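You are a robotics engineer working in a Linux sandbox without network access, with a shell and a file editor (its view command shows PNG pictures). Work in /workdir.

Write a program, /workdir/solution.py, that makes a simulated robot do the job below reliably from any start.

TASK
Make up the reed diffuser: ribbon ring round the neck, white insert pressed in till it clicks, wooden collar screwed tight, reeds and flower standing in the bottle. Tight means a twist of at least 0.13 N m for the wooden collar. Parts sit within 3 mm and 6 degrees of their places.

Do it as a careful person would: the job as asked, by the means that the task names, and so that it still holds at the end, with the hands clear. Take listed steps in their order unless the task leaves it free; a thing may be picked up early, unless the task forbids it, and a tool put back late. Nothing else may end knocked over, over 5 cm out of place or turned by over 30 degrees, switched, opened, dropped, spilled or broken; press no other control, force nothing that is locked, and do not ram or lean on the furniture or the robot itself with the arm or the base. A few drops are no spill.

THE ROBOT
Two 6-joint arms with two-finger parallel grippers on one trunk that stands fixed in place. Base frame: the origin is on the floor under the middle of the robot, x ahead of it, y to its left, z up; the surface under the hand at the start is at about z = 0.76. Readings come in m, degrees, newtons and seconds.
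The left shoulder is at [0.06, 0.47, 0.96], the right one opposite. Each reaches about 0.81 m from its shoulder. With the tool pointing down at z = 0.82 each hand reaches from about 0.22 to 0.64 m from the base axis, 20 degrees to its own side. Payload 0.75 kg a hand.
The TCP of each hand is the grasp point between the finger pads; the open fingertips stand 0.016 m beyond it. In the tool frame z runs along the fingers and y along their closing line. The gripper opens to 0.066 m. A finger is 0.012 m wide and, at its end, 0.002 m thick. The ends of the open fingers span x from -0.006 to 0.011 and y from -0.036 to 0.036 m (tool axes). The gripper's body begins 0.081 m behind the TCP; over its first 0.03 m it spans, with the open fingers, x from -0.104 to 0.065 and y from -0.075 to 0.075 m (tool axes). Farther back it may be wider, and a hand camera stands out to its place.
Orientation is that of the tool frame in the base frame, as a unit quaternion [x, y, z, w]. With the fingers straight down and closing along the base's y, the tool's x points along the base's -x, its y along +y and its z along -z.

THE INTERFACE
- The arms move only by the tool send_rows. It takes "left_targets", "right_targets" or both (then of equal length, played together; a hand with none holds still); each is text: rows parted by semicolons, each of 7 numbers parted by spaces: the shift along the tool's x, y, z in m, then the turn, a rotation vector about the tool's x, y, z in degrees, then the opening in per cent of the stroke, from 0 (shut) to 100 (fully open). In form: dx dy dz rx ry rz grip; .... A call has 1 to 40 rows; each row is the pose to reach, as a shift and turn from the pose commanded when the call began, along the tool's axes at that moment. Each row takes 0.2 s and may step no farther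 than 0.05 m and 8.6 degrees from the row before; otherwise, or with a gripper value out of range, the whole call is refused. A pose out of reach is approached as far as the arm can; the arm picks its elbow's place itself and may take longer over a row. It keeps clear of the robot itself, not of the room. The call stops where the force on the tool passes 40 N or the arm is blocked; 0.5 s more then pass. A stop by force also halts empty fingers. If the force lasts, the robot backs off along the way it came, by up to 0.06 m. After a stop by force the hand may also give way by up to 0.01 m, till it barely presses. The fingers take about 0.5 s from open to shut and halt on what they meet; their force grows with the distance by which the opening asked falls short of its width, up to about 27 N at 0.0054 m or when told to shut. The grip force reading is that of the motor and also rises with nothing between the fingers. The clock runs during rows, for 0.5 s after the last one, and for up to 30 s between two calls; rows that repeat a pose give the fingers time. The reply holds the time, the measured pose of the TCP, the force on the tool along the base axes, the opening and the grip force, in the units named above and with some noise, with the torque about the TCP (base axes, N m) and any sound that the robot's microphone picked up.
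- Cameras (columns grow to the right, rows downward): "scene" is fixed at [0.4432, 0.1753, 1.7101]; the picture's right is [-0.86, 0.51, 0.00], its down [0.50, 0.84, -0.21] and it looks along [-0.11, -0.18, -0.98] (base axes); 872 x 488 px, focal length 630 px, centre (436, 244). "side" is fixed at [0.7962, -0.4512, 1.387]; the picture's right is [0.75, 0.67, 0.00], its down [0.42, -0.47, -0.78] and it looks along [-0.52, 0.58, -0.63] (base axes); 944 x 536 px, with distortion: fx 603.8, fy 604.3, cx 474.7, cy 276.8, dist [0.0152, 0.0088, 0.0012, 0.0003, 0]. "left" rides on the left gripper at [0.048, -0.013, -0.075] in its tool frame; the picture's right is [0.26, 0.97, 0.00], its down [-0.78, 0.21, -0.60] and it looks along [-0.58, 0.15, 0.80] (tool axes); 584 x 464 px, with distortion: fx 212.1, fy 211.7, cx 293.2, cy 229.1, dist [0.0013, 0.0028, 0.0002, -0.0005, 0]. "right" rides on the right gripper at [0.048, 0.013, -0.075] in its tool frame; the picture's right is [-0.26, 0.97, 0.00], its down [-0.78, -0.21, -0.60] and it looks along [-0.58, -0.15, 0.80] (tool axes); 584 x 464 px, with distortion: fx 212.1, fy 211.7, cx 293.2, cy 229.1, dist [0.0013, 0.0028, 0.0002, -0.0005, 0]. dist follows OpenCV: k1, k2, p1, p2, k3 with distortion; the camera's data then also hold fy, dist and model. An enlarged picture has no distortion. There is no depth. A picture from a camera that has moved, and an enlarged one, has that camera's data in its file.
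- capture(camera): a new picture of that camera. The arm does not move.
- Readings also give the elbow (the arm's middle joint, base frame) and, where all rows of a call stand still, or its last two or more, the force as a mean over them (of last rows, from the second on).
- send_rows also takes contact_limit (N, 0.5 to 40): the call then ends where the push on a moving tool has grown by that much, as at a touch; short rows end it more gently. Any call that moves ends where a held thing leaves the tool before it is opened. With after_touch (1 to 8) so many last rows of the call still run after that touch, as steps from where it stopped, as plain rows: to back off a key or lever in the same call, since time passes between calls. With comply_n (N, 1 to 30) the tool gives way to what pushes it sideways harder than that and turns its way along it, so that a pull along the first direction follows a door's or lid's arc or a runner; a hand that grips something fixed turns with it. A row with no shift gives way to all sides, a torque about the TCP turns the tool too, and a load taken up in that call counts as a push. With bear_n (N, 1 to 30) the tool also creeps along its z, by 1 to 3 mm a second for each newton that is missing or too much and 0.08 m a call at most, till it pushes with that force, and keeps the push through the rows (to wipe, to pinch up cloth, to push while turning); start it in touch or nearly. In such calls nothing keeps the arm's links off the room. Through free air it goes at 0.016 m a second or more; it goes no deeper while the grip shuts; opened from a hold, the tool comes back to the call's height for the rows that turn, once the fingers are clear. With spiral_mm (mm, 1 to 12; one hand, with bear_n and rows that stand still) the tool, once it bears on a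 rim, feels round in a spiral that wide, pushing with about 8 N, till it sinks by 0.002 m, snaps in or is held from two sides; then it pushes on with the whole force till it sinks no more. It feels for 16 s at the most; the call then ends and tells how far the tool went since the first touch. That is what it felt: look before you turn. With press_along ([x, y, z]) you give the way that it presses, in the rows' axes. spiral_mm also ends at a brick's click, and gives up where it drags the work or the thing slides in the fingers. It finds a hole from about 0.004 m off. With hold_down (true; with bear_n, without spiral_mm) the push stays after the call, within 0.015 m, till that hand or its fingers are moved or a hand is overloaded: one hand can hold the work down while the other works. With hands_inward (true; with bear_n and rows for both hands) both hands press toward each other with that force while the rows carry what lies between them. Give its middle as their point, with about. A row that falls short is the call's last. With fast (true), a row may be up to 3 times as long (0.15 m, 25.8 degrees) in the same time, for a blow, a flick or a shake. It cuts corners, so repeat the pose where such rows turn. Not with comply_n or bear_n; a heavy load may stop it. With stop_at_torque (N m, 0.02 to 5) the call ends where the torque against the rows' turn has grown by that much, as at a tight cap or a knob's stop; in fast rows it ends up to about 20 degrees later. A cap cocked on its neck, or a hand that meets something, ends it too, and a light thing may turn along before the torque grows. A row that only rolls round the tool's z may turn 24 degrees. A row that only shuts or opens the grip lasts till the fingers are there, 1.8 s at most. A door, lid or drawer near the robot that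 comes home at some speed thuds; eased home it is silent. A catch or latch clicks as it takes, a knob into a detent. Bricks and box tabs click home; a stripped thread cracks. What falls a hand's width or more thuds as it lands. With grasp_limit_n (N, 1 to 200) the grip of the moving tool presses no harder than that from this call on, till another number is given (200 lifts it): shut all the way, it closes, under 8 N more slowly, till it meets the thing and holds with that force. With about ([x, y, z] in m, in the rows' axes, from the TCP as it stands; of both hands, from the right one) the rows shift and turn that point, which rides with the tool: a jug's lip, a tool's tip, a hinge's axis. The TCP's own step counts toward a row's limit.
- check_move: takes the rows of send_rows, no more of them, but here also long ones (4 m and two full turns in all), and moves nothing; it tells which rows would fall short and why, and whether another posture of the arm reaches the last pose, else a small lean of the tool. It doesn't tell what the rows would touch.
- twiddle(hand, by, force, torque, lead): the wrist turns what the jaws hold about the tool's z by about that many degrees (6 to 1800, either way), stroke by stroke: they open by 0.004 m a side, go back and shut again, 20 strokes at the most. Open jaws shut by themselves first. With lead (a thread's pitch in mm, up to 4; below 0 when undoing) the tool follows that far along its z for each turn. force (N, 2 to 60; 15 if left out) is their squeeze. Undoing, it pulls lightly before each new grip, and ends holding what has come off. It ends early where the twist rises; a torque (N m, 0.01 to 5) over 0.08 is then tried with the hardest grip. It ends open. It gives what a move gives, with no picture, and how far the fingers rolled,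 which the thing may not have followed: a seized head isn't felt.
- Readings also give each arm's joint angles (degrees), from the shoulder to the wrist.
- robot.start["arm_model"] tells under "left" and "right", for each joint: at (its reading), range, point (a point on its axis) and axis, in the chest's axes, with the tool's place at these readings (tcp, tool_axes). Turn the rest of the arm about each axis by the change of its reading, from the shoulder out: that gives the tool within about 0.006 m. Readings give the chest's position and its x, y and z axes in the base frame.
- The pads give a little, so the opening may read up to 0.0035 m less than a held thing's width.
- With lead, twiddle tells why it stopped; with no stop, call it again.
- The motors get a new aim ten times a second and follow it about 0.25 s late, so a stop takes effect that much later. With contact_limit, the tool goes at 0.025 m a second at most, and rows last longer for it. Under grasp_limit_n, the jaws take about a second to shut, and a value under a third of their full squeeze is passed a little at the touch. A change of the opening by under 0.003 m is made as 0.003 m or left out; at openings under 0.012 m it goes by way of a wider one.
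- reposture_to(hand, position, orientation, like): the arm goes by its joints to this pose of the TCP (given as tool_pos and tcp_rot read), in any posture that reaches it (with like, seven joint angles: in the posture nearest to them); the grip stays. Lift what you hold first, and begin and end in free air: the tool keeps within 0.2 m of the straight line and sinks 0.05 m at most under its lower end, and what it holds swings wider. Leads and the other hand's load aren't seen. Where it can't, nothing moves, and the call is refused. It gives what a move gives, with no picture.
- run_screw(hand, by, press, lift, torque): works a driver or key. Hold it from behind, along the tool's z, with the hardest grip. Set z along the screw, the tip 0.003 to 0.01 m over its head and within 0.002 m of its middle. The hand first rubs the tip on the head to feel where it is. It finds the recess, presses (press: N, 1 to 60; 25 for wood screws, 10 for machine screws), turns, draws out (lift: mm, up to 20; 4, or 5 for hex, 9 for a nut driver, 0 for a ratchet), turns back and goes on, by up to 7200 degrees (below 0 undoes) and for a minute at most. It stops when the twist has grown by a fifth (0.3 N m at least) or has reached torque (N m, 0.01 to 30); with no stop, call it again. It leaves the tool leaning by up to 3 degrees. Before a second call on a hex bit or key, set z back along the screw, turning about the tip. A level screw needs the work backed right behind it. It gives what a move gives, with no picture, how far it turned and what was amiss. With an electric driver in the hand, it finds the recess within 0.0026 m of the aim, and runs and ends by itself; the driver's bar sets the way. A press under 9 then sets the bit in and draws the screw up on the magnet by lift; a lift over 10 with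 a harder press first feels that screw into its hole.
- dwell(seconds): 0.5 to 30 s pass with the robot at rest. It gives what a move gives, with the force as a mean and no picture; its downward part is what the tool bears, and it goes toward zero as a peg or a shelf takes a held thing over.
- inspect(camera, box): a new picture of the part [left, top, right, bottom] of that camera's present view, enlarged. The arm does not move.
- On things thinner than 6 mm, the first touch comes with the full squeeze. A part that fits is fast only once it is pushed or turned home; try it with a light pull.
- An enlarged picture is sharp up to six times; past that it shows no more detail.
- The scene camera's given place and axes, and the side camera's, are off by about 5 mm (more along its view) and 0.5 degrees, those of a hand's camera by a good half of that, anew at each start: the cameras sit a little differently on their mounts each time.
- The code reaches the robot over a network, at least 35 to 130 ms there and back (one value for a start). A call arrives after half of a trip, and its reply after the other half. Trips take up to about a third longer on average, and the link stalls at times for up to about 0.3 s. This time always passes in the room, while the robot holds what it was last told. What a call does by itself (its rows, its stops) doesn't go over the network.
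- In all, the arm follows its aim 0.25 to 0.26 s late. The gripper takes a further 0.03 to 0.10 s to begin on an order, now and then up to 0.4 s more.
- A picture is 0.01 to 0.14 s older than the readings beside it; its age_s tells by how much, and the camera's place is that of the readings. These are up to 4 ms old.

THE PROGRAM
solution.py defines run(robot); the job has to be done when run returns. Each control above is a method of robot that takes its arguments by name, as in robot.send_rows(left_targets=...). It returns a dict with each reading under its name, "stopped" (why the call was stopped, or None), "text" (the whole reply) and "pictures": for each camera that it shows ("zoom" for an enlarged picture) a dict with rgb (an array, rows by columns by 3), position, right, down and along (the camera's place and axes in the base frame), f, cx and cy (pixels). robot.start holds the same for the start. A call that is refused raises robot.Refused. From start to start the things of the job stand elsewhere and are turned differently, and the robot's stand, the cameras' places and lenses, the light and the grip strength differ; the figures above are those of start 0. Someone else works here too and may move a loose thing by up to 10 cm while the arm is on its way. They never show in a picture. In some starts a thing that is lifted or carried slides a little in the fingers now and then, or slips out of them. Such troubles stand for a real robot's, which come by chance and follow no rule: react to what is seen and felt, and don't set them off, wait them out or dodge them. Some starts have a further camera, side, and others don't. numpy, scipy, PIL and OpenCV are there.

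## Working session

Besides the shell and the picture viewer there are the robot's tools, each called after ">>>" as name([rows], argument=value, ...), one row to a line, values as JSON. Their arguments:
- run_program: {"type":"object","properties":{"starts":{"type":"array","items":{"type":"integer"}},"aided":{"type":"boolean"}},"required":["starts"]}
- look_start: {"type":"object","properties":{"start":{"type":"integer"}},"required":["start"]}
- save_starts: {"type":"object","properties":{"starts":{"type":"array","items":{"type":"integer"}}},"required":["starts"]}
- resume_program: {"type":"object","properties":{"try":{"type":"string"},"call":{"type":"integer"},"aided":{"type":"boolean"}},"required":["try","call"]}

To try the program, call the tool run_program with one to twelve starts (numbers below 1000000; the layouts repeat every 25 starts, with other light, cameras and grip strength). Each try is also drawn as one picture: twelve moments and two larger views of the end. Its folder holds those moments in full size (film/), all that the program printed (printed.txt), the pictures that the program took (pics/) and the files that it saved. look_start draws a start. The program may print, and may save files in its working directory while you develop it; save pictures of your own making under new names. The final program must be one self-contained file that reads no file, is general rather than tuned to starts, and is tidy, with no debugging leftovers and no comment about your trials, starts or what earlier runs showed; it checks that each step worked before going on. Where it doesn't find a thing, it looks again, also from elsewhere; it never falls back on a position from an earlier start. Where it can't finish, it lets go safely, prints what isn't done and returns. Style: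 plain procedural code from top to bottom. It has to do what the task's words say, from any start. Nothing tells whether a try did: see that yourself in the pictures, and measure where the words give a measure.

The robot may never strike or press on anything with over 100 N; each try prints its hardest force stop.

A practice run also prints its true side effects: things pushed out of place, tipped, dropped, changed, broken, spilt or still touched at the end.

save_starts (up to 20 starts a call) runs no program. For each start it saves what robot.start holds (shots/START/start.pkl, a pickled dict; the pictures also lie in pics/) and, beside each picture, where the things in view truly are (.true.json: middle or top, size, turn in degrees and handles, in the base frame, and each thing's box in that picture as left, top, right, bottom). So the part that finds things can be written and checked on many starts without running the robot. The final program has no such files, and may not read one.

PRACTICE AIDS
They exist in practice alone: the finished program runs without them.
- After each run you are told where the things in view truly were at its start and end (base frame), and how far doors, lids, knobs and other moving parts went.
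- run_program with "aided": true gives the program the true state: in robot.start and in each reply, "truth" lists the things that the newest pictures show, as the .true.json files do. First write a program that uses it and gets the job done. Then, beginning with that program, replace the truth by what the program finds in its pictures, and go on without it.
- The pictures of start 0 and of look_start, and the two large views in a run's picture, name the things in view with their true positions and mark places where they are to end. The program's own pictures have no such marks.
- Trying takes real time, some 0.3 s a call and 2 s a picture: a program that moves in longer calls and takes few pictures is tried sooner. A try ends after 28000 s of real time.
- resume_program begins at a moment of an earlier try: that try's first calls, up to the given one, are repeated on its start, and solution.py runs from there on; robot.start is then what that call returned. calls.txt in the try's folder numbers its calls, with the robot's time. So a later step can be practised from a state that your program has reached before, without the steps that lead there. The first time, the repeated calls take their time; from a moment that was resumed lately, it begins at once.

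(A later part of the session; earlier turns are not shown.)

```bash
cd /workdir && cat src/p6*.py
```

```text
# ---------------------------------------------------------------- taking and setting down the round parts

# How each part is held: its width, the grip force, the height on it where the pads' middle line
# crosses its axis, and the height of the fingers' lowest corner.
GRASP = {"ring": Record(width=0.040, force=12, height=0.007, floor=0.002),
         "insert": Record(width=0.026, force=200, height=0.012, floor=0.0072),
         "collar": Record(width=0.039, force=200, height=0.016, floor=0.006),
         "bottle": Record(width=0.026, force=200, height=0.111, floor=0.103)}
BEARINGS = np.arange(0, 360, 15.0)
# The tool's leans and rolls for taking a part, from the best to the worst.
LEANS = [(0, 0), (10, 0), (10, 180), (20, 0), (20, 180), (30, 180), (40, 180), (50, 180), (30, 0), (40, 0), (50, 0)]


def grip_point(name, lean):
    """The point of the tool that goes to a part's axis."""
    grasp, lean = GRASP[name], np.radians(lean)
    return (FINGERTIP - (grasp.height - grasp.floor - 0.006 * np.sin(lean)) / np.cos(lean)) * Z


def bottle_parts(cell):
    return ("bottle", *cell.fitted)


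def merits(cell, arm, point, place, axes, hand, but=(), spare=0.03):
    """For each way to turn the tool: the posture that has its point at place, and from 0 to 1 how well it suits."""
    joints = joints_for(arm, place - axes @ point, axes)
    merit = np.minimum(range_left(joints) / 6, range_left(joints + 10 * RAISE) / 2)
    avoid = obstacles(cell, arm, but, other=False)
    for rise in (0, 3, 6, 9):
        able = merit > 0
        gap = clearance(arm, joints[able] + rise * RAISE, hand, avoid, spare)
        merit[able] = np.minimum(merit[able], (gap - 0.002) / 0.016)
    return joints, np.minimum(merit, 1)


def awkwardness(joints):
    """How much a posture counts against a plan: a twisted wrist does, and so does a stretched arm, which is unsteady."""
    return 0.0015 * np.abs(joints[..., 3]) + 0.0005 * np.abs(joints[..., 5]) + 0.01 * np.maximum(50 - joints[..., 2], 0)


def best_pose(cell, arm, point, place, axes, hand, but=(), allowed=True, cost=0.0):
    """The best of the ways to turn the tool, or after trouble one of the good ones. Its score is below 0 if none will do."""
    joints, merit = merits(cell, arm, point, place, axes, hand, but)
    score = np.where((merit > 0) & allowed, 1 + merit - awkwardness(joints) - cost, -9)
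    best = np.argmax(score + cell.variety * cell.random.random(len(score)))
    return Record(arm=arm, point=point, axes=axes[best], joints=joints[best], score=score[best])


def best_plan(plans):
    return max((plan for plan in plans if plan and plan.score > 0), key=lambda plan: plan.score, default=None)


def waist_bearings(arm, place):
    """Bearings of the tool at which its fingers close about the way that the waist moves them, and what each one's offset costs."""
    offsets = np.r_[-24:25:6, 156:205:6]
    return heading(place - arm.shoulder) + offsets, 0.01 * np.minimum(np.abs(offsets), np.abs(offsets - 180))


def plan_carry(cell, thing, goal):
    """The best hand, lean and opening to take a part and to hold it over a goal; None if no hand can do both.

    Work at the bottle's neck takes an almost upright tool, whose camera sees both the part and the bottle.
    """
    name, grasp, plans, to_neck = thing.name, GRASP[thing.name], [], goal[2] > TABLE + 0.05
    but = (name,) + bottle_parts(cell) * bool(to_neck)
    for room, near_bow, cost in ((0.022, 0.33, 0), (0.012, 0.5, 0.35)):
        opening = min(grasp.width + room, STROKE)
        for rank, (lean, roll) in enumerate(LEANS[:(2 if name == "insert" else 4) if to_neck else None]):
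            if any(plan.score > 1.6 - cost for plan in plans):
                break
            axes, point, hand = tool_axes(BEARINGS, lean, roll), grip_point(name, lean), hand_beads(opening)
            beside_bow = np.abs(axes[:, :, 1] @ thing.axes[:, 1]) < near_bow if name == "ring" else True
            for arm in cell.arms:
                plan = best_pose(cell, arm, point, thing.place + grasp.height * Z, axes, hand,
                                 bottle_parts(cell) if name == "bottle" else (name,), beside_bow)
                if plan.score > 0:
                    there = tool_axes(waist_bearings(arm, goal)[0][2:7], lean, roll) if name == "insert" and to_neck else axes
                    plan.score = min(plan.score, best_pose(cell, arm, point, goal + grasp.height * Z, there, hand, but).score)
                    plan.score, plan.opening = plan.score - 0.04 * rank - cost, opening
                    plans.append(plan)
    return best_plan(plans)


def go_over(cell, arm, joints, height):
    """Bring a hand to stand some height over a posture, with the other arm out of the way."""
    park(cell, other_arm(cell, arm))
    travel(cell, arm, raised(arm, joints, height))


def look_at_part(cell, arm, name, within):
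    """Measure a part on the table with a hand's camera, and check that it is within a distance of its mapped place."""
    thing = cell.things[name]
    top = STACK[name][-1][2] * Z
    for spare, radius in ((0.04, 0.012), (0.5, 0.12)):
        view = look(cell, arm, thing.place + [0 * top, top], spare)
        found = locate(cell, view, name, thing.place, radius)
        if found:
            set_thing(cell, on_table(view, found))
            dbg("   seen", name, np.round((cell.things[name].place - thing.place)[:2] * 1000, 1), round(found.match, 2))  #DBG
            if norm(cell.things[name].place - thing.place) < within:
                return found
            break
    raise RuntimeError(f"the {name} isn't where it was")


def holding(arm):
    if arm.load.name in BARE:
        return 0.0003 < arm.opening < 0.006
    return -0.006 < arm.opening - GRASP[arm.load.name].width < 0.004


def close_on(cell, name, plan, force):
    """Come down on a part and grasp it across its middle; off the middle, the fingers would squeeze it out."""
    arm, grasp = plan.arm, GRASP[name]
    aim = pinch = along(cell.things[name], grasp.height)
    for _ in range(4):
        line_up(cell, arm, plan.point, aim, plan.axes, 0.0012)
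        if lower(cell, arm, plan.point, pinch[2], 0.0012) > 0.004:
            raise RuntimeError(f"the hand doesn't get down to the {name}")
        miss = pinch - point_now(arm, plan.point)
        dbg("   at grasp", -miss * 1000, round(miss @ unit(np.cross(Z, plan.axes[:, 1])) * 1000, 1))  #DBG
        if abs(miss @ unit(np.cross(Z, plan.axes[:, 1]))) < 0.0025:
            break
        aim = aim + 0.5 * miss * [1, 1, 0]
        lift(cell, arm, 0.025)
    else:
        raise RuntimeError(f"the fingers don't come to the middle of the {name}")
    set_grip(cell, arm, 0, force)
    hold(arm, cell.things.pop(name))
    arm.load.place[1] -= along(arm.load, grasp.height)[1]
    dbg("   opening", arm.opening)  #DBG
    if not holding(arm):
        raise RuntimeError(f"the hand missed the {name}")


def take(cell, name, plan):
    """Grasp a part that stands on the table, and lift it."""
    arm, grasp = plan.arm, GRASP[name]
    dbg("take", name, arm.side, np.round(plan.joints), round(angle_between(plan.axes[:, 2], -Z)), round(plan.score, 2))  #DBG
    set_grip(cell, arm, plan.opening)
    go_over(cell, arm, plan.joints, 0.06)
    look_at_part(cell, arm, name, 0.01)
    line_up(cell, arm, plan.point, along(cell.things[name], grasp.height), plan.axes, 0.003)
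    lower(cell, arm, plan.point, TABLE + grasp.height + 0.03, 0.004)
    look_at_part(cell, arm, name, 0.005)
    close_on(cell, name, plan, grasp.force)
    lift(cell, arm, 0.025 if name == "bottle" else 0.05)


def upright(arm, bearings=BEARINGS):
    """The ways to turn a tool so that its load stands upright."""
    return turn(2, bearings) @ turn(1, 180) @ swing(arm.load.axes[:, 2], -Z)


def release(cell, arm, width):
    set_grip(cell, arm, width)
    thing, arm.load = carried(arm), None
    set_thing(cell, thing)


def free_spots(cell, thing):
    """Places on bare cloth with room round them for a thing, nearest first."""
    grid = table_grid((0.19, -0.31), (0.63, 0.31))
    own = norm(grid[..., :2] - thing.place[:2]) < (0.05 if thing.name in cell.things else 0)
    masks = level_masks(look(cell), grid, TABLE)
    edges = np.hypot(*np.gradient(cv2.GaussianBlur(masks.light, (0, 0), 1.3)))
    printed = (edges > max(0.017, 4 * np.median(edges))) & ~own
    bare = (band(np.maximum(masks.cloth, own), 0, 0.042) > 0.9) & (band(printed.astype(np.float32), 0, 0.028) < 0.02)
    spots = grid[::13, ::13][bare[::13, ::13]] + TABLE * Z
    others = thing_beads([other for key, other in cell.things.items() if key != thing.name])
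    spots = spots[(norm(spots[:, None, :2] - others[:, :2]) - others[:, 3]).min(axis=1) > 0.045]
    return spots[np.argsort(norm(spots - thing.place))]


def plan_set_down(cell, arm, place, allowed=True):
    hand = hand_beads(min(GRASP[arm.load.name].width + 0.022, STROKE))
    return best_pose(cell, arm, arm.load.place, place, upright(arm), hand, allowed=allowed)


def set_down(cell, arm, place, onward=None):
    """Stand the part in a hand on the table; the ring if possible with its bow clear of the fingers that take it onward."""
    name, plan = arm.load.name, plan_set_down(cell, arm, place)
    if onward and name == "ring":
        turned = plan_set_down(cell, arm, place, np.abs(upright(arm) @ arm.load.axes[:, 1] @ onward.axes[:, 1]) < 0.2)
        plan = turned if turned.score > 1.1 else plan
    if plan.score < 0:
        raise RuntimeError(f"the hand can't put the {name} down")
    travel(cell, arm, raised(arm, plan.joints, 0.03), margin=0.015, pace=0.5 if name == "bottle" else 1.0)
    line_up(cell, arm, arm.load.place, place, plan.axes, 0.004, skew=1.0)
    lower(cell, arm, arm.load.place, TABLE - 0.002)
    release(cell, arm, GRASP[name].width + 0.022)
    set_thing(cell, Record(name=name, place=place, axes=turn(2, heading(cell.things[name].axes[:, 0]))))
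    lift(cell, arm, 0.05)
    look_at_part(cell, arm, name, 0.015)


def put_aside(cell, arm):
    """Stand the part in a hand on a free place of the table."""
    for place in free_spots(cell, carried(arm)):
        if plan_set_down(cell, arm, place).score > 1.5:
            return set_down(cell, arm, place)


def relay(cell, name, goal, score):
    """Move a part to a place from which it is easier to carry to a goal, if there is one."""
    for arm in cell.arms:
        park(cell, arm)
    thing = cell.things[name]
    spots = free_spots(cell, thing)
    shoulders = [min((arm.shoulder for arm in cell.arms), key=lambda shoulder: norm(shoulder - end)) for end in (thing.place, goal)]
    for place in spots[np.argsort(np.maximum(norm(spots - shoulders[0]), norm(spots - shoulders[1])))][:40]:
        onward = plan_carry(cell, Record(name=name, place=place, axes=thing.axes), goal)
        first = onward and onward.score > 1.5 and plan_carry(cell, thing, place)
        if first and first.score > score + 0.1:
            take(cell, name, first)
            measure_load(cell, first.arm)
            return set_down(cell, first.arm, place, onward)


def holder_of(cell, name):
    return next((arm for arm in cell.arms if arm.load and arm.load.name == name), None)


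def settle_fit(cell, view, found):
    """Fit a part whose lean is known only roughly."""
    for reach, lean in ((0.004, 8.0), (0.001, 4.0)):
        found = refit(cell, view, found, reach=reach, slack=(0.004,) * 3, lean=lean,
                      edges_of=shaded_outline if found.name == "insert" else outline)
    return found


def fit_swung(cell, view, thing, pivot, axis):
    """Fit a part that may have swung about an axis through a pivot."""
    best = None
    for degrees in (0, 12, -12, 24, -24, 36, -36):
        swung = spin(np.radians(degrees) * axis)
        found = settle_fit(cell, view, Record(name=thing.name, place=pivot + swung @ (thing.place - pivot), axes=swung @ thing.axes))
        if best is None or found.match > best.match + 0.03:
            best = found
        if best.match > 0.8:
            break
    dbg("   swung", thing.name, round(best.match, 2), np.round((best.place - thing.place) * 1000, 1), np.round(best.axes[:2, 2] * 57.3, 1))  #DBG
    dbg_compare(best)  #DBG
    return best


def fit_load(cell, arm):
    thing, grasp = carried(arm), GRASP[arm.load.name]
    pinch = along(thing, grasp.height)
    return fit_swung(cell, look(cell, arm, pinch, 0.012 + 0.5 * grasp.width), thing, pinch, tool_pose(arm)[1][:, 1])


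def measure_load(cell, arm):
    """See how a hand holds its part, which may have slid or swung between the fingers."""
    found = fit_load(cell, arm)
    if not holding(arm) or found.match < GOOD_MATCH[found.name] - 0.1:
        raise RuntimeError(f"the {found.name} has slipped in the fingers")
    hold(arm, found)


def measure_bottle(cell, arm):
    """Measure the bottle closely, from a hand that is over it. Gives the place of its mouth."""
    bottle, screens, best = cell.things["bottle"], others_than(cell, "bottle"), None
    view = look(cell, arm, bottle.place + [0.06 * Z, (MOUTH + 0.01) * Z], 0.03)
    for shift in np.vstack([0 * Z, circle(0.0022, 0, 6)]):
        found = Record(name="bottle", place=bottle.place + shift, axes=bottle.axes)
        for reach, slack in ((0.002, (0.002, 0.002, 0.001)), (0.0007, (0.002,) * 3)):
            found = refit(cell, view, found, screens, reach=reach, slack=slack, lean=0.3, edges_of=rim_outline)
        if best is None or found.match > best.match:
            best = found
        if best.match > 0.75:
            break
    dbg("   bottle", round(best.match, 2))  #DBG
    dbg_compare(best)  #DBG
    if not best.good:
        raise RuntimeError("the bottle isn't where it was")
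    set_thing(cell, on_table(view, best))
    return along(best, MOUTH)


def measure_on_neck(cell, arm, name):
    """The pose of a part that sits about upright on the bottle, as the hand over it sees it, and how far above its seat."""
    look_at_part(cell, arm, "bottle", 0.015)
    bottle = cell.things["bottle"]
    seat, best = along(bottle, SEAT[name]), None
    view = look(cell, arm, seat + STACK[name][-1][2] / 2 * Z, 0.035)
    neck = [Record(name="neck", place=bottle.place, axes=np.eye(3))] * (name == "ring")
    for rise in (0, 0.005):
        found = Record(name=name, place=seat + rise * Z, axes=np.eye(3))
        for reach in (0.004, 0.001):
            found = refit(cell, view, found, neck, reach=reach, slack=(0.002,) * 3, lean=0.5 if name == "ring" else 3.0)
        if best is None or found.match > best.match + 0.05:
            best = found
    best.rise = (best.place - seat)[2]
    best.good = best.match > GOOD_MATCH[name] - 0.15 and norm((best.place - seat)[:2]) < 0.006
    dbg("   on neck", name, round(best.match, 2), np.round((best.place - seat) * 1000, 1), np.round(best.axes[:2, 2] * 57.3, 1))  #DBG
    return best


def sits_on_neck(cell, arm, name):
    """Whether a part sits level and low on the bottle. If it does, it counts as fitted."""
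    cell.things.pop(name, None)
    found = measure_on_neck(cell, arm, name)
    dbg_true(name)  #DBG
    if found.good and found.rise < 0.008 and angle_between(found.axes[:, 2], Z) < 8:
        cell.fitted.append(name)
        set_thing(cell, cell.things["bottle"])
    return name in cell.fitted


def fit_cocked(cell, arm, name):
    """The pose of a part that hangs askew on the bottle's rim."""
    mouth, fits = along(cell.things["bottle"], MOUTH), []
    view = look(cell, arm, mouth, 0.04)
    for axes in (turn(2, np.arange(0, 360, 45))[:, None] @ turn(1, [15, 35])).reshape(-1, 3, 3):
        fits.append(settle_fit(cell, view, Record(name=name, place=mouth - 0.004 * axes[:, 2], axes=axes)))
    found = max(fits, key=lambda found: found.match)
    dbg("   cocked", round(found.match, 2), np.round((found.place - mouth) * 1000, 1), np.round(found.axes[:2, 2] * 57.3, 1))  #DBG
    if found.match < GOOD_MATCH[name] + 0.05 or angle_between(found.axes[:, 2], Z) < 7:
        raise RuntimeError(f"the {name} isn't to be seen")
    return face_bow(view, found) if name == "ring" else found


def pull_off(cell, arm, name):
    """Take a part that hangs askew off the bottle, closing the fingers along the line on which it is level."""
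    found, grasp = fit_cocked(cell, arm, name), GRASP[name]
    axes = np.vstack([tool_axes(np.arange(0, 360, 7.5), lean) for lean in (0, 10, 20)])
    over_rim = along(found, grasp.height)[2] - TABLE - MOUTH - 0.002
    point = (FINGERTIP - (np.clip(over_rim, 0.003, 0.007) if name == "insert" else 0.007)) * Z
    level = np.abs(axes[:, :, 1] @ unit(found.axes[:, 2] * [1, 1, 0])) < 0.2
    plan = best_plan(best_pose(cell, each, point, along(found, grasp.height), axes, hand_beads(grasp.width + 0.02),
                               bottle_parts(cell), level) for each in cell.arms)
    if plan is None:
        raise RuntimeError(f"no hand gets at the {name} on the bottle")
    set_grip(cell, plan.arm, grasp.width + 0.02)
    go_over(cell, plan.arm, plan.joints, 0.045)
    line_up(cell, plan.arm, point, along(fit_cocked(cell, plan.arm, name), grasp.height), plan.axes, 0.0012)
    cell.things[name] = fit_cocked(cell, plan.arm, name)
    close_on(cell, name, plan, 5)
    set_grip(cell, plan.arm, 0, 12)
    lift(cell, plan.arm, 0.05)


def plan_over_neck(cell, arm, axes, opening, cost=0.0):
    """The best of some ways to hold a part over the bottle. If none will do, the part is put down, to be taken anew."""
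    name, mouth = arm.load.name, along(cell.things["bottle"], MOUTH)
    plan = best_pose(cell, arm, arm.load.place, mouth, axes, hand_beads(opening), bottle_parts(cell), angle_between(axes[..., 2], -Z) < 33, cost)
    if plan.score < 0:
        put_aside(cell, arm)
        raise RuntimeError(f"the hand can't hold the {name} over the bottle")
    return plan


def enter_neck(cell, arm, offset):
    """Line a ring or collar up with the bottle's mouth and lower it a little over the rim.

    Gives the place of the mouth, and the direction of the part's side that has caught on the rim, if one has.
    """
    plan = plan_over_neck(cell, arm, upright(arm), STROKE)
    go_over(cell, arm, plan.joints, 0.055)
    look_at_part(cell, arm, "bottle", 0.015)
    for above, tolerance in ((0.025, 0.002), (0.007, 0.0012), (0.0025, 0.0012), (-0.0055, 0.0007)):
        if above > 0:
            mouth = measure_bottle(cell, arm)
        if above > 0.005:
            measure_load(cell, arm)
        axes = swing(plan.axes @ arm.load.axes[:, 2], Z) @ plan.axes
        line_up(cell, arm, arm.load.place, mouth + offset, axes, tolerance, skew=1.5 if above > 0.005 else 3)
        if above < 0:
            shift_aim(cell, arm, arm.load.place, mouth[2] + above + 0.001 - carried(arm).place[2])
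        short = lower(cell, arm, arm.load.place, mouth[2] + above, 0.002 if above > 0 else 0.001)
    thought, found = carried(arm), fit_load(cell, arm)
    cocked = (thought.axes[:, 2] - found.axes[:, 2]) * [1, 1, 0]
    highest = thought.place[2] + 0.015 * norm(cocked) + max((found.place - thought.place)[2] - 0.0015, 0)
    dbg("   entered", round(short * 1000, 1), np.round((thought.place - mouth) * 1000, 1), round((highest - mouth[2]) * 1000, 1))  #DBG
    return mouth, None if short < 0.0025 and highest < mouth[2] - 0.0025 else cocked


def slip_over_neck(cell, arm, height):
    """Lower the ring or the collar over the bottle's neck to a height, and let go."""
    # A lowered hand creeps toward its shoulder, so it aims a little beyond the neck.
    name, offset = arm.load.name, 0.0005 * unit((cell.things["bottle"].place - arm.shoulder) * [1, 1, 0])
    for _ in range(4):
        mouth, caught = enter_neck(cell, arm, offset)
        if caught is None:
            break
        offset = offset + 0.001 * unit(caught) * min(norm(caught) / 0.1, 1)
        lift(cell, arm, 0.05)
        measure_load(cell, arm)
    if caught is not None or lower(cell, arm, arm.load.place, mouth[2] - MOUTH + height) > 0.005:
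        raise RuntimeError(f"the {name} doesn't go over the neck")
    release(cell, arm, GRASP[name].width + 0.02)
    lift(cell, arm, 0.06)
```

```bash
cd /workdir && cat src/p9b*.py && cat src/p3*.py
```

```text
# ---------------------------------------------------------------- the job

def make_way(cell, name, goal):
    """Move the neighbour that keeps the hands from a part, if that is a loose one."""
    for key in [key for key in ("flower", "collar", "insert", "bottle") if key in cell.things and key not in [name] + cell.fitted]:
        neighbour = cell.things.pop(key)
        helps = plan_carry(cell, cell.things[name], goal)
        cell.things[key] = neighbour
        if helps and key == "flower":
            return shift_stick(cell, key)
        if helps:
            return move_bottle(cell, 0.3, 0.05) if key == "bottle" else relay(cell, key, goal, 0)


def fetch(cell, name):
    """Get a part into a hand that can hold it over the bottle, by way of the other hand if need be."""
    def plan_now():
        return plan_carry(cell, cell.things[name], along(cell.things["bottle"], MOUTH))

    plan = plan_now()
    if plan is None or plan.score < 1.15:
        relay(cell, name, along(cell.things["bottle"], MOUTH), plan.score if plan else 0)
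        plan = plan_now()
    if plan is None:
        make_way(cell, name, along(cell.things["bottle"], MOUTH))
        plan = plan_now()
    if plan is None:
        raise RuntimeError(f"no hand can bring the {name} to the bottle")
    take(cell, name, plan)


def hover_over_bottle(cell):
    """Bring a hand to look down on the bottle's neck."""
    mouth = along(cell.things["bottle"], MOUTH)
    axes = np.vstack([tool_axes(BEARINGS, *lean) for lean in LEANS[:4]])
    plan = best_plan(best_pose(cell, arm, 0 * Z, mouth, axes, hand_beads(STROKE), bottle_parts(cell)) for arm in cell.arms)
    if plan is None:
        raise RuntimeError("no hand gets over the bottle")
    set_grip(cell, plan.arm, STROKE)
    go_over(cell, plan.arm, plan.joints, 0.055)
    return plan.arm


def fit_part(cell, name):
    """Put a round part on the bottle and check it there. One that is neither held nor on the table may be there already."""
    if name in cell.things:
        fetch(cell, name)
    elif holder_of(cell, name) is None:
        arm = hover_over_bottle(cell)
        if sits_on_neck(cell, arm, name):
            return
        pull_off(cell, arm, name)
    arm = holder_of(cell, name)
    measure_load(cell, arm)
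    if name == "insert":
        set_into_bore(cell, arm)
    else:
        slip_over_neck(cell, arm, SHOULDER + 0.002 if name == "ring" else 0.1085)
    if not sits_on_neck(cell, arm, name):
        raise RuntimeError(f"the {name} doesn't sit right on the bottle")


def loose(cell, name):
    return sum(thing.name == name for key, thing in cell.things.items() if key not in cell.fitted) + bool(holder_of(cell, name))


def put_reeds(cell):
    """Stand the reeds in the bottle, till the block is seen to be empty and none is left on the table."""
    while True:
        if not loose(cell, "reed"):
            search(cell, ["block"])
        if not loose(cell, "reed") and cell.fitted.count("reeds") < cell.reeds:
            search(cell, ["reed"])
        if not loose(cell, "reed"):
            return
        put_stick(cell, "reed")


def put_flower(cell):
    if not loose(cell, "flower") and search(cell, ["flower"]):
        raise RuntimeError("the flower isn't to be seen")
    put_stick(cell, "flower")


def back_off(cell, arm):
    """Get a hand clear of its work. It keeps a part that it still holds, but puts the bottle down."""
    if arm.load and not holding(arm):
        if arm.load.name in BARE:
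            let_stick_go(cell, arm)
        arm.load = None
    if arm.load and arm.load.name == "bottle":
        lower(cell, arm, arm.load.place, TABLE - 0.002)
        release(cell, arm, STROKE)
    if arm.load is None:
        set_grip(cell, arm, arm.opening + 0.02)
    lowest = placed(hand_beads(arm.opening, arm.load), *tool_pose(arm))[:, 2].min()
    height = TABLE + (OVER_STICKS if "reeds" in cell.fitted else 0.15) - lowest
    if height > 0:
        lift(cell, arm, height)
    park(cell, arm)


def put_down(cell, arm):
    (lay_down if arm.load.name in BARE else put_aside)(cell, arm)


def recover(cell, afresh):
    """After trouble, clear the hands and find out where everything is now. To start afresh, what is held is put down."""
    for arm in sorted(cell.arms, key=lambda arm: -arm.read_place[2]):
        back_off(cell, arm)
    cell.things.pop("reed", None)
    names = [name for name in ("bottle", "ring", "insert", "collar", "block", "flower") if name not in cell.fitted]
    if "bottle" in search(cell, [name for name in names if not holder_of(cell, name)]):
        raise RuntimeError("the bottle isn't to be seen")
    for arm in cell.arms:
        if afresh and arm.load:
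            put_down(cell, arm)


def persist(cell, step, *arguments):
    """Try a step, and again after each trouble, up to ten times. Gives whether it was done."""
    for attempt in range(10):
        cell.variety = min(0.1 * attempt, 0.3)
        try:
            if attempt:
                recover(cell, afresh=attempt % 3 == 2)
            step(cell, *arguments)
            return True
        except (RuntimeError, cell.robot.Refused) as trouble:
            print(f"Trouble: {trouble}.")
            dbg("TROUBLE", trouble)  #DBG
            dbg_trouble(cell)  #DBG
    return False


def let_go(cell):
    """Put down what the hands still hold, and take them away."""
    for arm in sorted(cell.arms, key=lambda arm: -arm.read_place[2]):
        try:
            back_off(cell, arm)
            if arm.load:
                put_down(cell, arm)
            park(cell, arm)
        except (RuntimeError, cell.robot.Refused) as trouble:
            print(f"Trouble: {trouble}.")


STEPS = [("finding the things", get_ready), ("making room round the bottle", place_bottle),
         ("the ring", fit_part, "ring"), ("the insert", fit_part, "insert"), ("pressing the insert in", press_insert),
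         ("keeping room round the bottle", place_bottle), ("the collar", fit_part, "collar"), ("tightening the collar", screw_collar),
         ("the reeds", put_reeds), ("the flower", put_flower)]


def run(robot):
    cell = make_cell(robot)
    left = list(STEPS)
    while left and persist(cell, *left[0][1:]):
        left.pop(0)
    let_go(cell)
    undone = [step[0] for step in left]
    if not left and cell.fitted.count("reeds") < cell.reeds:
        undone.append("a reed that was lost from sight and wasn't seen to go into the bottle")
    print("Not done: " + ", ".join(undone) + "." if undone else "The diffuser is made up.")


# ---------------------------------------------------------------- the arms

UPPER_ARM, FOREARM, HAND = np.array([0.0595, 0, 0.3]), 0.3, 0.1997
STROKE, FINGERTIP = 0.066, 0.016
# The joint ranges in use keep the elbow and the wrist away from their straight positions.
LOWEST, HIGHEST = np.array([-170, -80, 22, -170, 20, -170]), np.array([170, 68, 150, 170, 118, 170])
RAISE = np.array([0, -1.0, 0, 0, 0, 0])
# An arm's errors, by their usual size: joint offsets, lean and shift of its foot, shift and turn of its camera.
ARM_ERRORS = np.array([2.0, 1.2, 1.2, 3.0, 2.0, 2.5] + [0.008] * 2 + [0.003] * 3 + [0.0025] * 3 + [0.005] * 3)
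NO_ERRORS = 0 * ARM_ERRORS


def make_arm(start, side):
    sign = 1 if side == "right" else -1
    arm = Record(side=side, mirror=np.array([sign, 1, 1, sign, 1, sign]), errors=NO_ERRORS.copy(),
                 shoulder=np.array([0.06, -0.47 * sign, 0.96]), grip=100.0, load=None, adrift=True)
    take_readings(arm, start)
    eye, axes = camera_frame(start["pictures"][side])
    arm.mount = (eye - arm.read_place) @ arm.read_axes, arm.read_axes.T @ axes
    arm.aim = arm.joints
    return arm


def camera_frame(picture):
    axes = np.stack([picture["right"], picture["down"], picture["along"]], axis=1)
    return np.asarray(picture["position"]), Rotation.from_matrix(axes).as_matrix()


def take_readings(arm, reply):
    arm.joints = np.delete(reply[arm.side + "_joint angles"], 2)
    arm.read_place = np.array(reply[arm.side + "_tool_pos"])
    arm.read_axes = Rotation.from_quat(reply[arm.side + "_tcp_rot"]).as_matrix()
    arm.opening = reply[arm.side + "_opening"]
    arm.force = np.array(reply[arm.side + "_wrist_force"])


def links(arm, joints, errors=None):
    """Elbow, wrist, TCP and tool axes for joint readings, with the arm's known errors."""
    errors = arm.errors if errors is None else errors
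    q = np.moveaxis((joints + errors[:6]) * arm.mirror, -1, 0)
    foot = spin([errors[6], errors[7], 0]) @ turn(2, q[0])
    fore = foot @ turn(1, q[1] + q[2])
    axes = fore @ turn(2, q[3]) @ turn(1, q[4]) @ turn(2, q[5])
    elbow = arm.shoulder + errors[8:11] + foot @ turn(1, q[1]) @ UPPER_ARM
    wrist = elbow + FOREARM * fore[..., 2]
    return elbow, wrist, wrist + HAND * axes[..., 2], axes


def joints_for(arm, place, axes):
    """Joint readings that put the tool truly at these poses; nan where they are out of reach."""
    lean = spin([arm.errors[6], arm.errors[7], 0])
    wrist = (place - HAND * axes[..., 2] - arm.shoulder - arm.errors[8:11]) @ lean
    upper, crook = norm(UPPER_ARM), np.degrees(np.arctan2(UPPER_ARM[0], UPPER_ARM[2]))
    cosine = (norm(wrist) ** 2 - upper ** 2 - FOREARM ** 2) / (2 * upper * FOREARM)
    bend = np.arccos(np.where(np.abs(cosine) < 1, cosine, np.nan))
    rise = np.arctan2(norm(wrist[..., :2]), wrist[..., 2]) - np.arctan2(FOREARM * np.sin(bend), upper + FOREARM * cosine)
    q0, q1, q2 = heading(wrist), np.degrees(rise) - crook, np.degrees(bend) + crook
    m = np.swapaxes(lean @ turn(2, q0) @ turn(1, q1 + q2), -1, -2) @ axes
    hand = np.degrees([np.arctan2(m[..., 1, 2], m[..., 0, 2]), np.arccos(np.clip(m[..., 2, 2], -1, 1)),
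                       np.arctan2(m[..., 2, 1], -m[..., 2, 0])])
    return np.stack([q0, q1, q2, *hand], axis=-1) * arm.mirror - arm.errors[:6]


def range_left(joints):
    """Degrees to the nearest end of a joint's range; below 0 where a posture can't be taken."""
    return np.nan_to_num(np.minimum(joints - LOWEST, HIGHEST - joints).min(axis=-1), nan=-99)


def tool_axes(bearing, lean, roll=0.0):
    """Tool axes with the fingers down, then leaning toward a bearing; at roll 180 the camera is on top."""
    return turn(2, bearing) @ turn(1, 180 - np.asarray(lean, float)) @ turn(2, roll)


def true_frame(arm, joints, place, axes, errors):
    """Where a frame that rides on the tool truly is, when it reads as place and axes."""
    read_place, read_axes = links(arm, joints, NO_ERRORS)[2:]
    true_place, true_axes = links(arm, joints, errors)[2:]
    change = true_axes @ np.swapaxes(read_axes, -1, -2)
    return true_place + (change @ (place - read_place)[..., None])[..., 0], change @ axes


def tool_pose(arm):
    return true_frame(arm, arm.joints, arm.read_place, arm.read_axes, arm.errors)


def camera_on_tool(arm, place, axes, errors):
    return place + axes @ (arm.mount[0] + errors[11:14]), axes @ spin(errors[14:17]) @ arm.mount[1]


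def exact_joints(arm):
    """The joint readings, refined by the finer reading of the tool's pose."""
    joints = joints_for(arm, *tool_pose(arm))
    return joints if np.all(np.abs(joints - arm.joints) < 1) else arm.joints


def carried(arm, pose=None):
    """The thing in a hand, in the base frame."""
    place, axes = pose or tool_pose(arm)
    return Record(name=arm.load.name, place=place + axes @ arm.load.place, axes=axes @ arm.load.axes)


def hold(arm, thing):
    place, axes = tool_pose(arm)
    arm.load = Record(name=thing.name, place=(thing.place - place) @ axes, axes=axes.T @ thing.axes)


# ---------------------------------------------------------------- moving

def note_reply(cell, arm, reply):
    """Take a reply's readings. A stop leaves the commanded pose unknown."""
    for each in cell.arms:
        take_readings(each, reply)
    cell.clicked |= "snap" in reply["text"] or "click" in reply["text"]
    if reply["stopped"]:
        arm.aim, arm.adrift = arm.joints, True
    dbg_reply(cell, arm, reply)  #DBG
    return reply


def send(cell, arm, path, **options):
    """Play a list of joint postures, one for each row."""
    for first in range(0, len(path), 40):
        part = np.array(path[first:first + 40], float)
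        origin, frame = links(arm, arm.aim, NO_ERRORS)[2:]
        places, axes = links(arm, part, NO_ERRORS)[2:]
        rows = np.c_[(places - origin) @ frame, Rotation.from_matrix(frame.T @ axes).as_rotvec(degrees=True),
                     np.full(len(part), arm.grip)]
        text = ";".join(" ".join(f"{value:.6f}" for value in row) for row in rows)
        reply = cell.robot.send_rows(**{arm.side + "_targets": text}, **options)
        arm.aim = part[-1]
        if note_reply(cell, arm, reply)["stopped"]:
            break
    return reply


def paced(arm, corners, pace=1.0):
    """Rows along a joint path that ease in and out at each corner."""
    rows = []
    for a, b in zip(corners, corners[1:]):
        fine = line(a, b, 60)
        places, axes = links(arm, fine, NO_ERRORS)[2:]
        turns = np.degrees(Rotation.from_matrix(np.swapaxes(axes[:-1], 1, 2) @ axes[1:]).magnitude())
        effort = np.max([norm(np.diff(places, axis=0)) / 0.042, turns / 8, np.abs(np.diff(fine, axis=0)).max(1) / 10], 0)
        effort = np.r_[0, np.cumsum(effort + 1e-9)] / pace
        speeds = np.array([0.4])
        while speeds.sum() < effort[-1]:
            count = np.arange(1, len(speeds) + 2)
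            speeds = np.minimum(1, 0.4 * np.minimum(count, count[::-1]))
        shares = np.interp(np.cumsum(speeds) / speeds.sum() * effort[-1], effort, np.linspace(0, 1, 60))
        rows += [a + share * (b - a) for share in shares]
    return rows


def follow(cell, arm, path, **options):
    reply = send(cell, arm, path, **options)
    if reply["stopped"]:
        raise RuntimeError(f"the {arm.side} hand was {reply['stopped']}")


def shift_joints(cell, arm, change, pace=0.6):
    follow(cell, arm, paced(arm, [arm.aim, arm.aim + change], pace))


def slide(cell, arm, shift, step=0.012):
    """Shift the commanded pose along a straight line, as far as it is in reach."""
    place, axes = links(arm, arm.aim)[2:]
    path = joints_for(arm, line(place, place + shift, int(norm(shift) / step) + 2)[1:], axes)
    path = path[np.cumprod(range_left(path) > -4, dtype=bool)]
    if len(path):
        follow(cell, arm, path)


def anchor(cell, arm):
    """Give the arm an absolute command in free air, so that its commanded pose is known again."""
    place, axes = links(arm, arm.aim, NO_ERRORS)[2:]
    try:
        reply = cell.robot.reposture_to(hand=arm.side, position=place.tolist(), like=np.insert(arm.aim, 2, 0).tolist(),
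                                        orientation=Rotation.from_matrix(axes).as_quat().tolist())
    except cell.robot.Refused:
        return
    arm.adrift = False
    note_reply(cell, arm, reply)


def set_grip(cell, arm, width, force=200):
    arm.grip = float(np.clip(100 * width / STROKE, 0, 100))
    send(cell, arm, [arm.aim], grasp_limit_n=force)


def landing(arm, joints, point, height):
    """The posture in which the shoulder alone has brought a point of the tool to a height."""
    for _ in range(4):
        places, axes = links(arm, np.array([joints, joints + RAISE]))[2:]
        here, above = (places + axes @ point)[:, 2]
        joints = joints + RAISE * (height - here) / (above - here)
    return joints


def point_at(arm, joints, point):
    place, axes = links(arm, joints)[2:]
    return place + axes @ point


def point_now(arm, point):
    return point_at(arm, exact_joints(arm), point)


def stroke(cell, arm, change, moving):
    """Correct some joints by backing them off and bringing them in from the same side as always.

    Friction makes small moves erratic, but a stroke of a few degrees always ends equally short.
    """
    back = np.array([2.0, 2.5, 3.5, 2.0, 2.0, 2.0]) * moving
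    heights = links(arm, arm.aim + np.eye(6))[2][:, 2] - links(arm, arm.aim)[2][2]
    back *= np.where(heights > 0.0005, 1, -1)
    goal = arm.aim + change
    out = paced(arm, [arm.aim, goal + back], 2.0 if np.abs(change).max() < 1 and moving[1] == 0 else 1.0)
    follow(cell, arm, out + out[-1:] + ([goal + back / 2] if moving[:3].any() else []) + [goal])


def line_up(cell, arm, point, place, axes, tolerance, skew=1.5):
    """Set the joints so that lowering the shoulder alone brings the tool to axes and its point to place."""
    goal, hover = joints_for(arm, place - axes @ point, axes), point_now(arm, point)[2]
    if range_left(goal) < -6:
        raise RuntimeError(f"the {arm.side} hand can't reach far enough")
    for attempt in range(30):
        now = exact_joints(arm)
        joints = landing(arm, now, point, place[2])
        miss = place - point_at(arm, joints, point)
        twist = np.degrees(Rotation.from_matrix(axes @ links(arm, joints)[3].T).as_rotvec())
        askew = norm(twist * [1, 1, 0.3]) > skew * (1 + attempt / 10)
        dbg("   line_up", np.round(miss * 1000, 1), np.round(twist, 1))  #DBG
        if norm(miss) < tolerance * (1 + attempt / 30) and not askew:
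            return
        if askew or norm(miss) > 0.004:
            moving = np.array([1, 0, 1, 1, 1, 1])
            after = now + (goal - joints) * moving
            if point_at(arm, after, point)[2] < hover - 0.002:
                after, moving[1] = landing(arm, after, point, hover), 1
            stroke(cell, arm, after - now, moving)
        else:
            used = np.eye(6)[[1, 3, 4]]
            slopes = point_at(arm, joints + used, point) - point_at(arm, joints, point)
            change = np.linalg.solve(slopes @ slopes.T + 1e-7 * np.eye(3), slopes @ miss) @ used
            moving = np.array([0, 0, 0, 1, 1, 0])
            stroke(cell, arm, change * moving * (0.4 + 0.6 * ramp(norm(miss), 0.001, 0.003)), moving)
    raise RuntimeError(f"the {arm.side} hand doesn't settle")


def lower(cell, arm, point, height, slack=0.0015):
    """Lower a point of the tool to a height with the shoulder alone, which keeps it on a true arc.

    The shoulder sags below its aim by the same angle all the way, until something bears the hand;
    then it eases off. Gives by how much the point has stayed too high.
    """
    joints = exact_joints(arm)
    free = (joints - arm.aim)[1] - 1.5
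    for _ in range(25):
        here = point_at(arm, joints, point)[2]
        if here < height + slack:
            break
        drop = max(0.9 * (here - height) - 0.005, min(0.7 * (here - height), 0.004), 0.0015)
        change = landing(arm, joints, point, here - drop) - joints
        shift_joints(cell, arm, change, 0.4)
        before, joints = joints, exact_joints(arm)
        sag = (joints - arm.aim)[1]
        if (joints - before)[1] > 0.6 * change[1]:
            free = max(free, sag)
        if sag < free - 1.2:
            dbg("   borne", round(free, 2), round(sag, 2), round((point_at(arm, joints, point)[2] - height) * 1000, 1))  #DBG
            shift_joints(cell, arm, RAISE * (free - sag + 0.2))
            break
    return point_at(arm, joints, point)[2] - height


def trail(arm, point):
    """How far a point of the tool is above where it is commanded."""
    return point_now(arm, point)[2] - point_at(arm, arm.aim, point)[2]


def shift_aim(cell, arm, point, rise):
    follow(cell, arm, [landing(arm, arm.aim, point, point_at(arm, arm.aim, point)[2] + rise)] * 2)


def sink(cell, arm, point, height):
    """Lower a point of the tool by its last millimetres, pressing with a few newtons at most on what it meets."""
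    free = trail(arm, point)
    while point_now(arm, point)[2] > height + 0.0004 and trail(arm, point) < free + 0.0035:
        shift_aim(cell, arm, point, -np.clip(0.5 * (point_now(arm, point)[2] - height), 0.0009, 0.0018))
        dbg("   creep", np.round((point_now(arm, point)[2] - height) * 1000, 1))  #DBG
    shift_aim(cell, arm, point, max(trail(arm, point) - free, 0) + 0.001)


def feel_down(cell, arm, point, height, step):
    """Lower a point of the tool in short steps. Gives whether it got to the height without being borne on the way."""
    free = [trail(arm, point)]
    while point_now(arm, point)[2] > height + step / 2:
        before = point_now(arm, point)[2]
        shift_aim(cell, arm, point, -step)
        dbg("   feel", np.round(1000 * np.array([point_now(arm, point)[2] - TABLE, trail(arm, point), np.median(free)]), 1), arm.force[2])  #DBG
        if trail(arm, point) > np.median(free) + 0.005 + step:
            return False
        if point_now(arm, point)[2] < before - 0.6 * step:
            free.append(trail(arm, point))
    return True


def swivel(cell, arm, point, place, tolerance=0.002):
    """Bring a point of the tool toward a place with the waist alone, which leaves its height as it is."""
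    way = unit(point_at(arm, arm.joints + np.eye(6)[0], point) - point_at(arm, arm.joints, point))
    for _ in range(4):
        miss = (place - point_now(arm, point)) @ way
        if abs(miss) < tolerance:
            break
        degrees = np.degrees(miss / norm((place - arm.shoulder)[:2]))
        follow(cell, arm, list(line(arm.aim, arm.aim + np.eye(6)[0] * degrees, 7)[1:]))


def wrist_turn(cell, arm, point, rotation, shift):
    """Turn the tool about one of its points and shift that sideways, with the waist and the wrist. Its height follows."""
    joints, used = exact_joints(arm), 0.1 * np.eye(6)[[0, 3, 4, 5]]
    moves = (point_at(arm, joints + used, point) - point_at(arm, joints, point))[:, :2]
    turns = Rotation.from_matrix(links(arm, joints + used)[3] @ links(arm, joints)[3].T).as_rotvec()
    weights = np.array([1, 1, 0.03, 0.03, 0.01])
    change = np.linalg.lstsq((np.c_[moves, turns] * weights).T, np.r_[shift[:2], rotation] * weights, rcond=None)[0] @ used
    follow(cell, arm, list(line(arm.aim, arm.aim + change, 6)[1:]))


def advance(cell, arm, point, place, axes):
    """Bring a point of the tool straight to a place, in short steps that each make up for the last one's miss."""
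    for stop in list(line(point_now(arm, point), place, 7)[1:]) + [place]:
        change = joints_for(arm, stop - axes @ point, axes) - exact_joints(arm)
        if not np.all(np.abs(change) < 15):
            raise RuntimeError(f"the {arm.side} hand can't reach far enough")
        follow(cell, arm, list(line(arm.aim, arm.aim + change, 3)[1:]))
        dbg("   advance", np.round((point_now(arm, point) - stop) * 1000, 1), np.round(Rotation.from_matrix(tool_pose(arm)[1] @ axes.T).as_rotvec(degrees=True), 1))  #DBG


def raised(arm, joints, height):
    """The posture in which the shoulder alone has lifted the TCP by a height."""
    return landing(arm, joints, 0 * Z, links(arm, joints)[2][2] + height)


def lift(cell, arm, height):
    joints = exact_joints(arm)
    shift_joints(cell, arm, raised(arm, joints, height + 0.015) - joints, 0.6)
```

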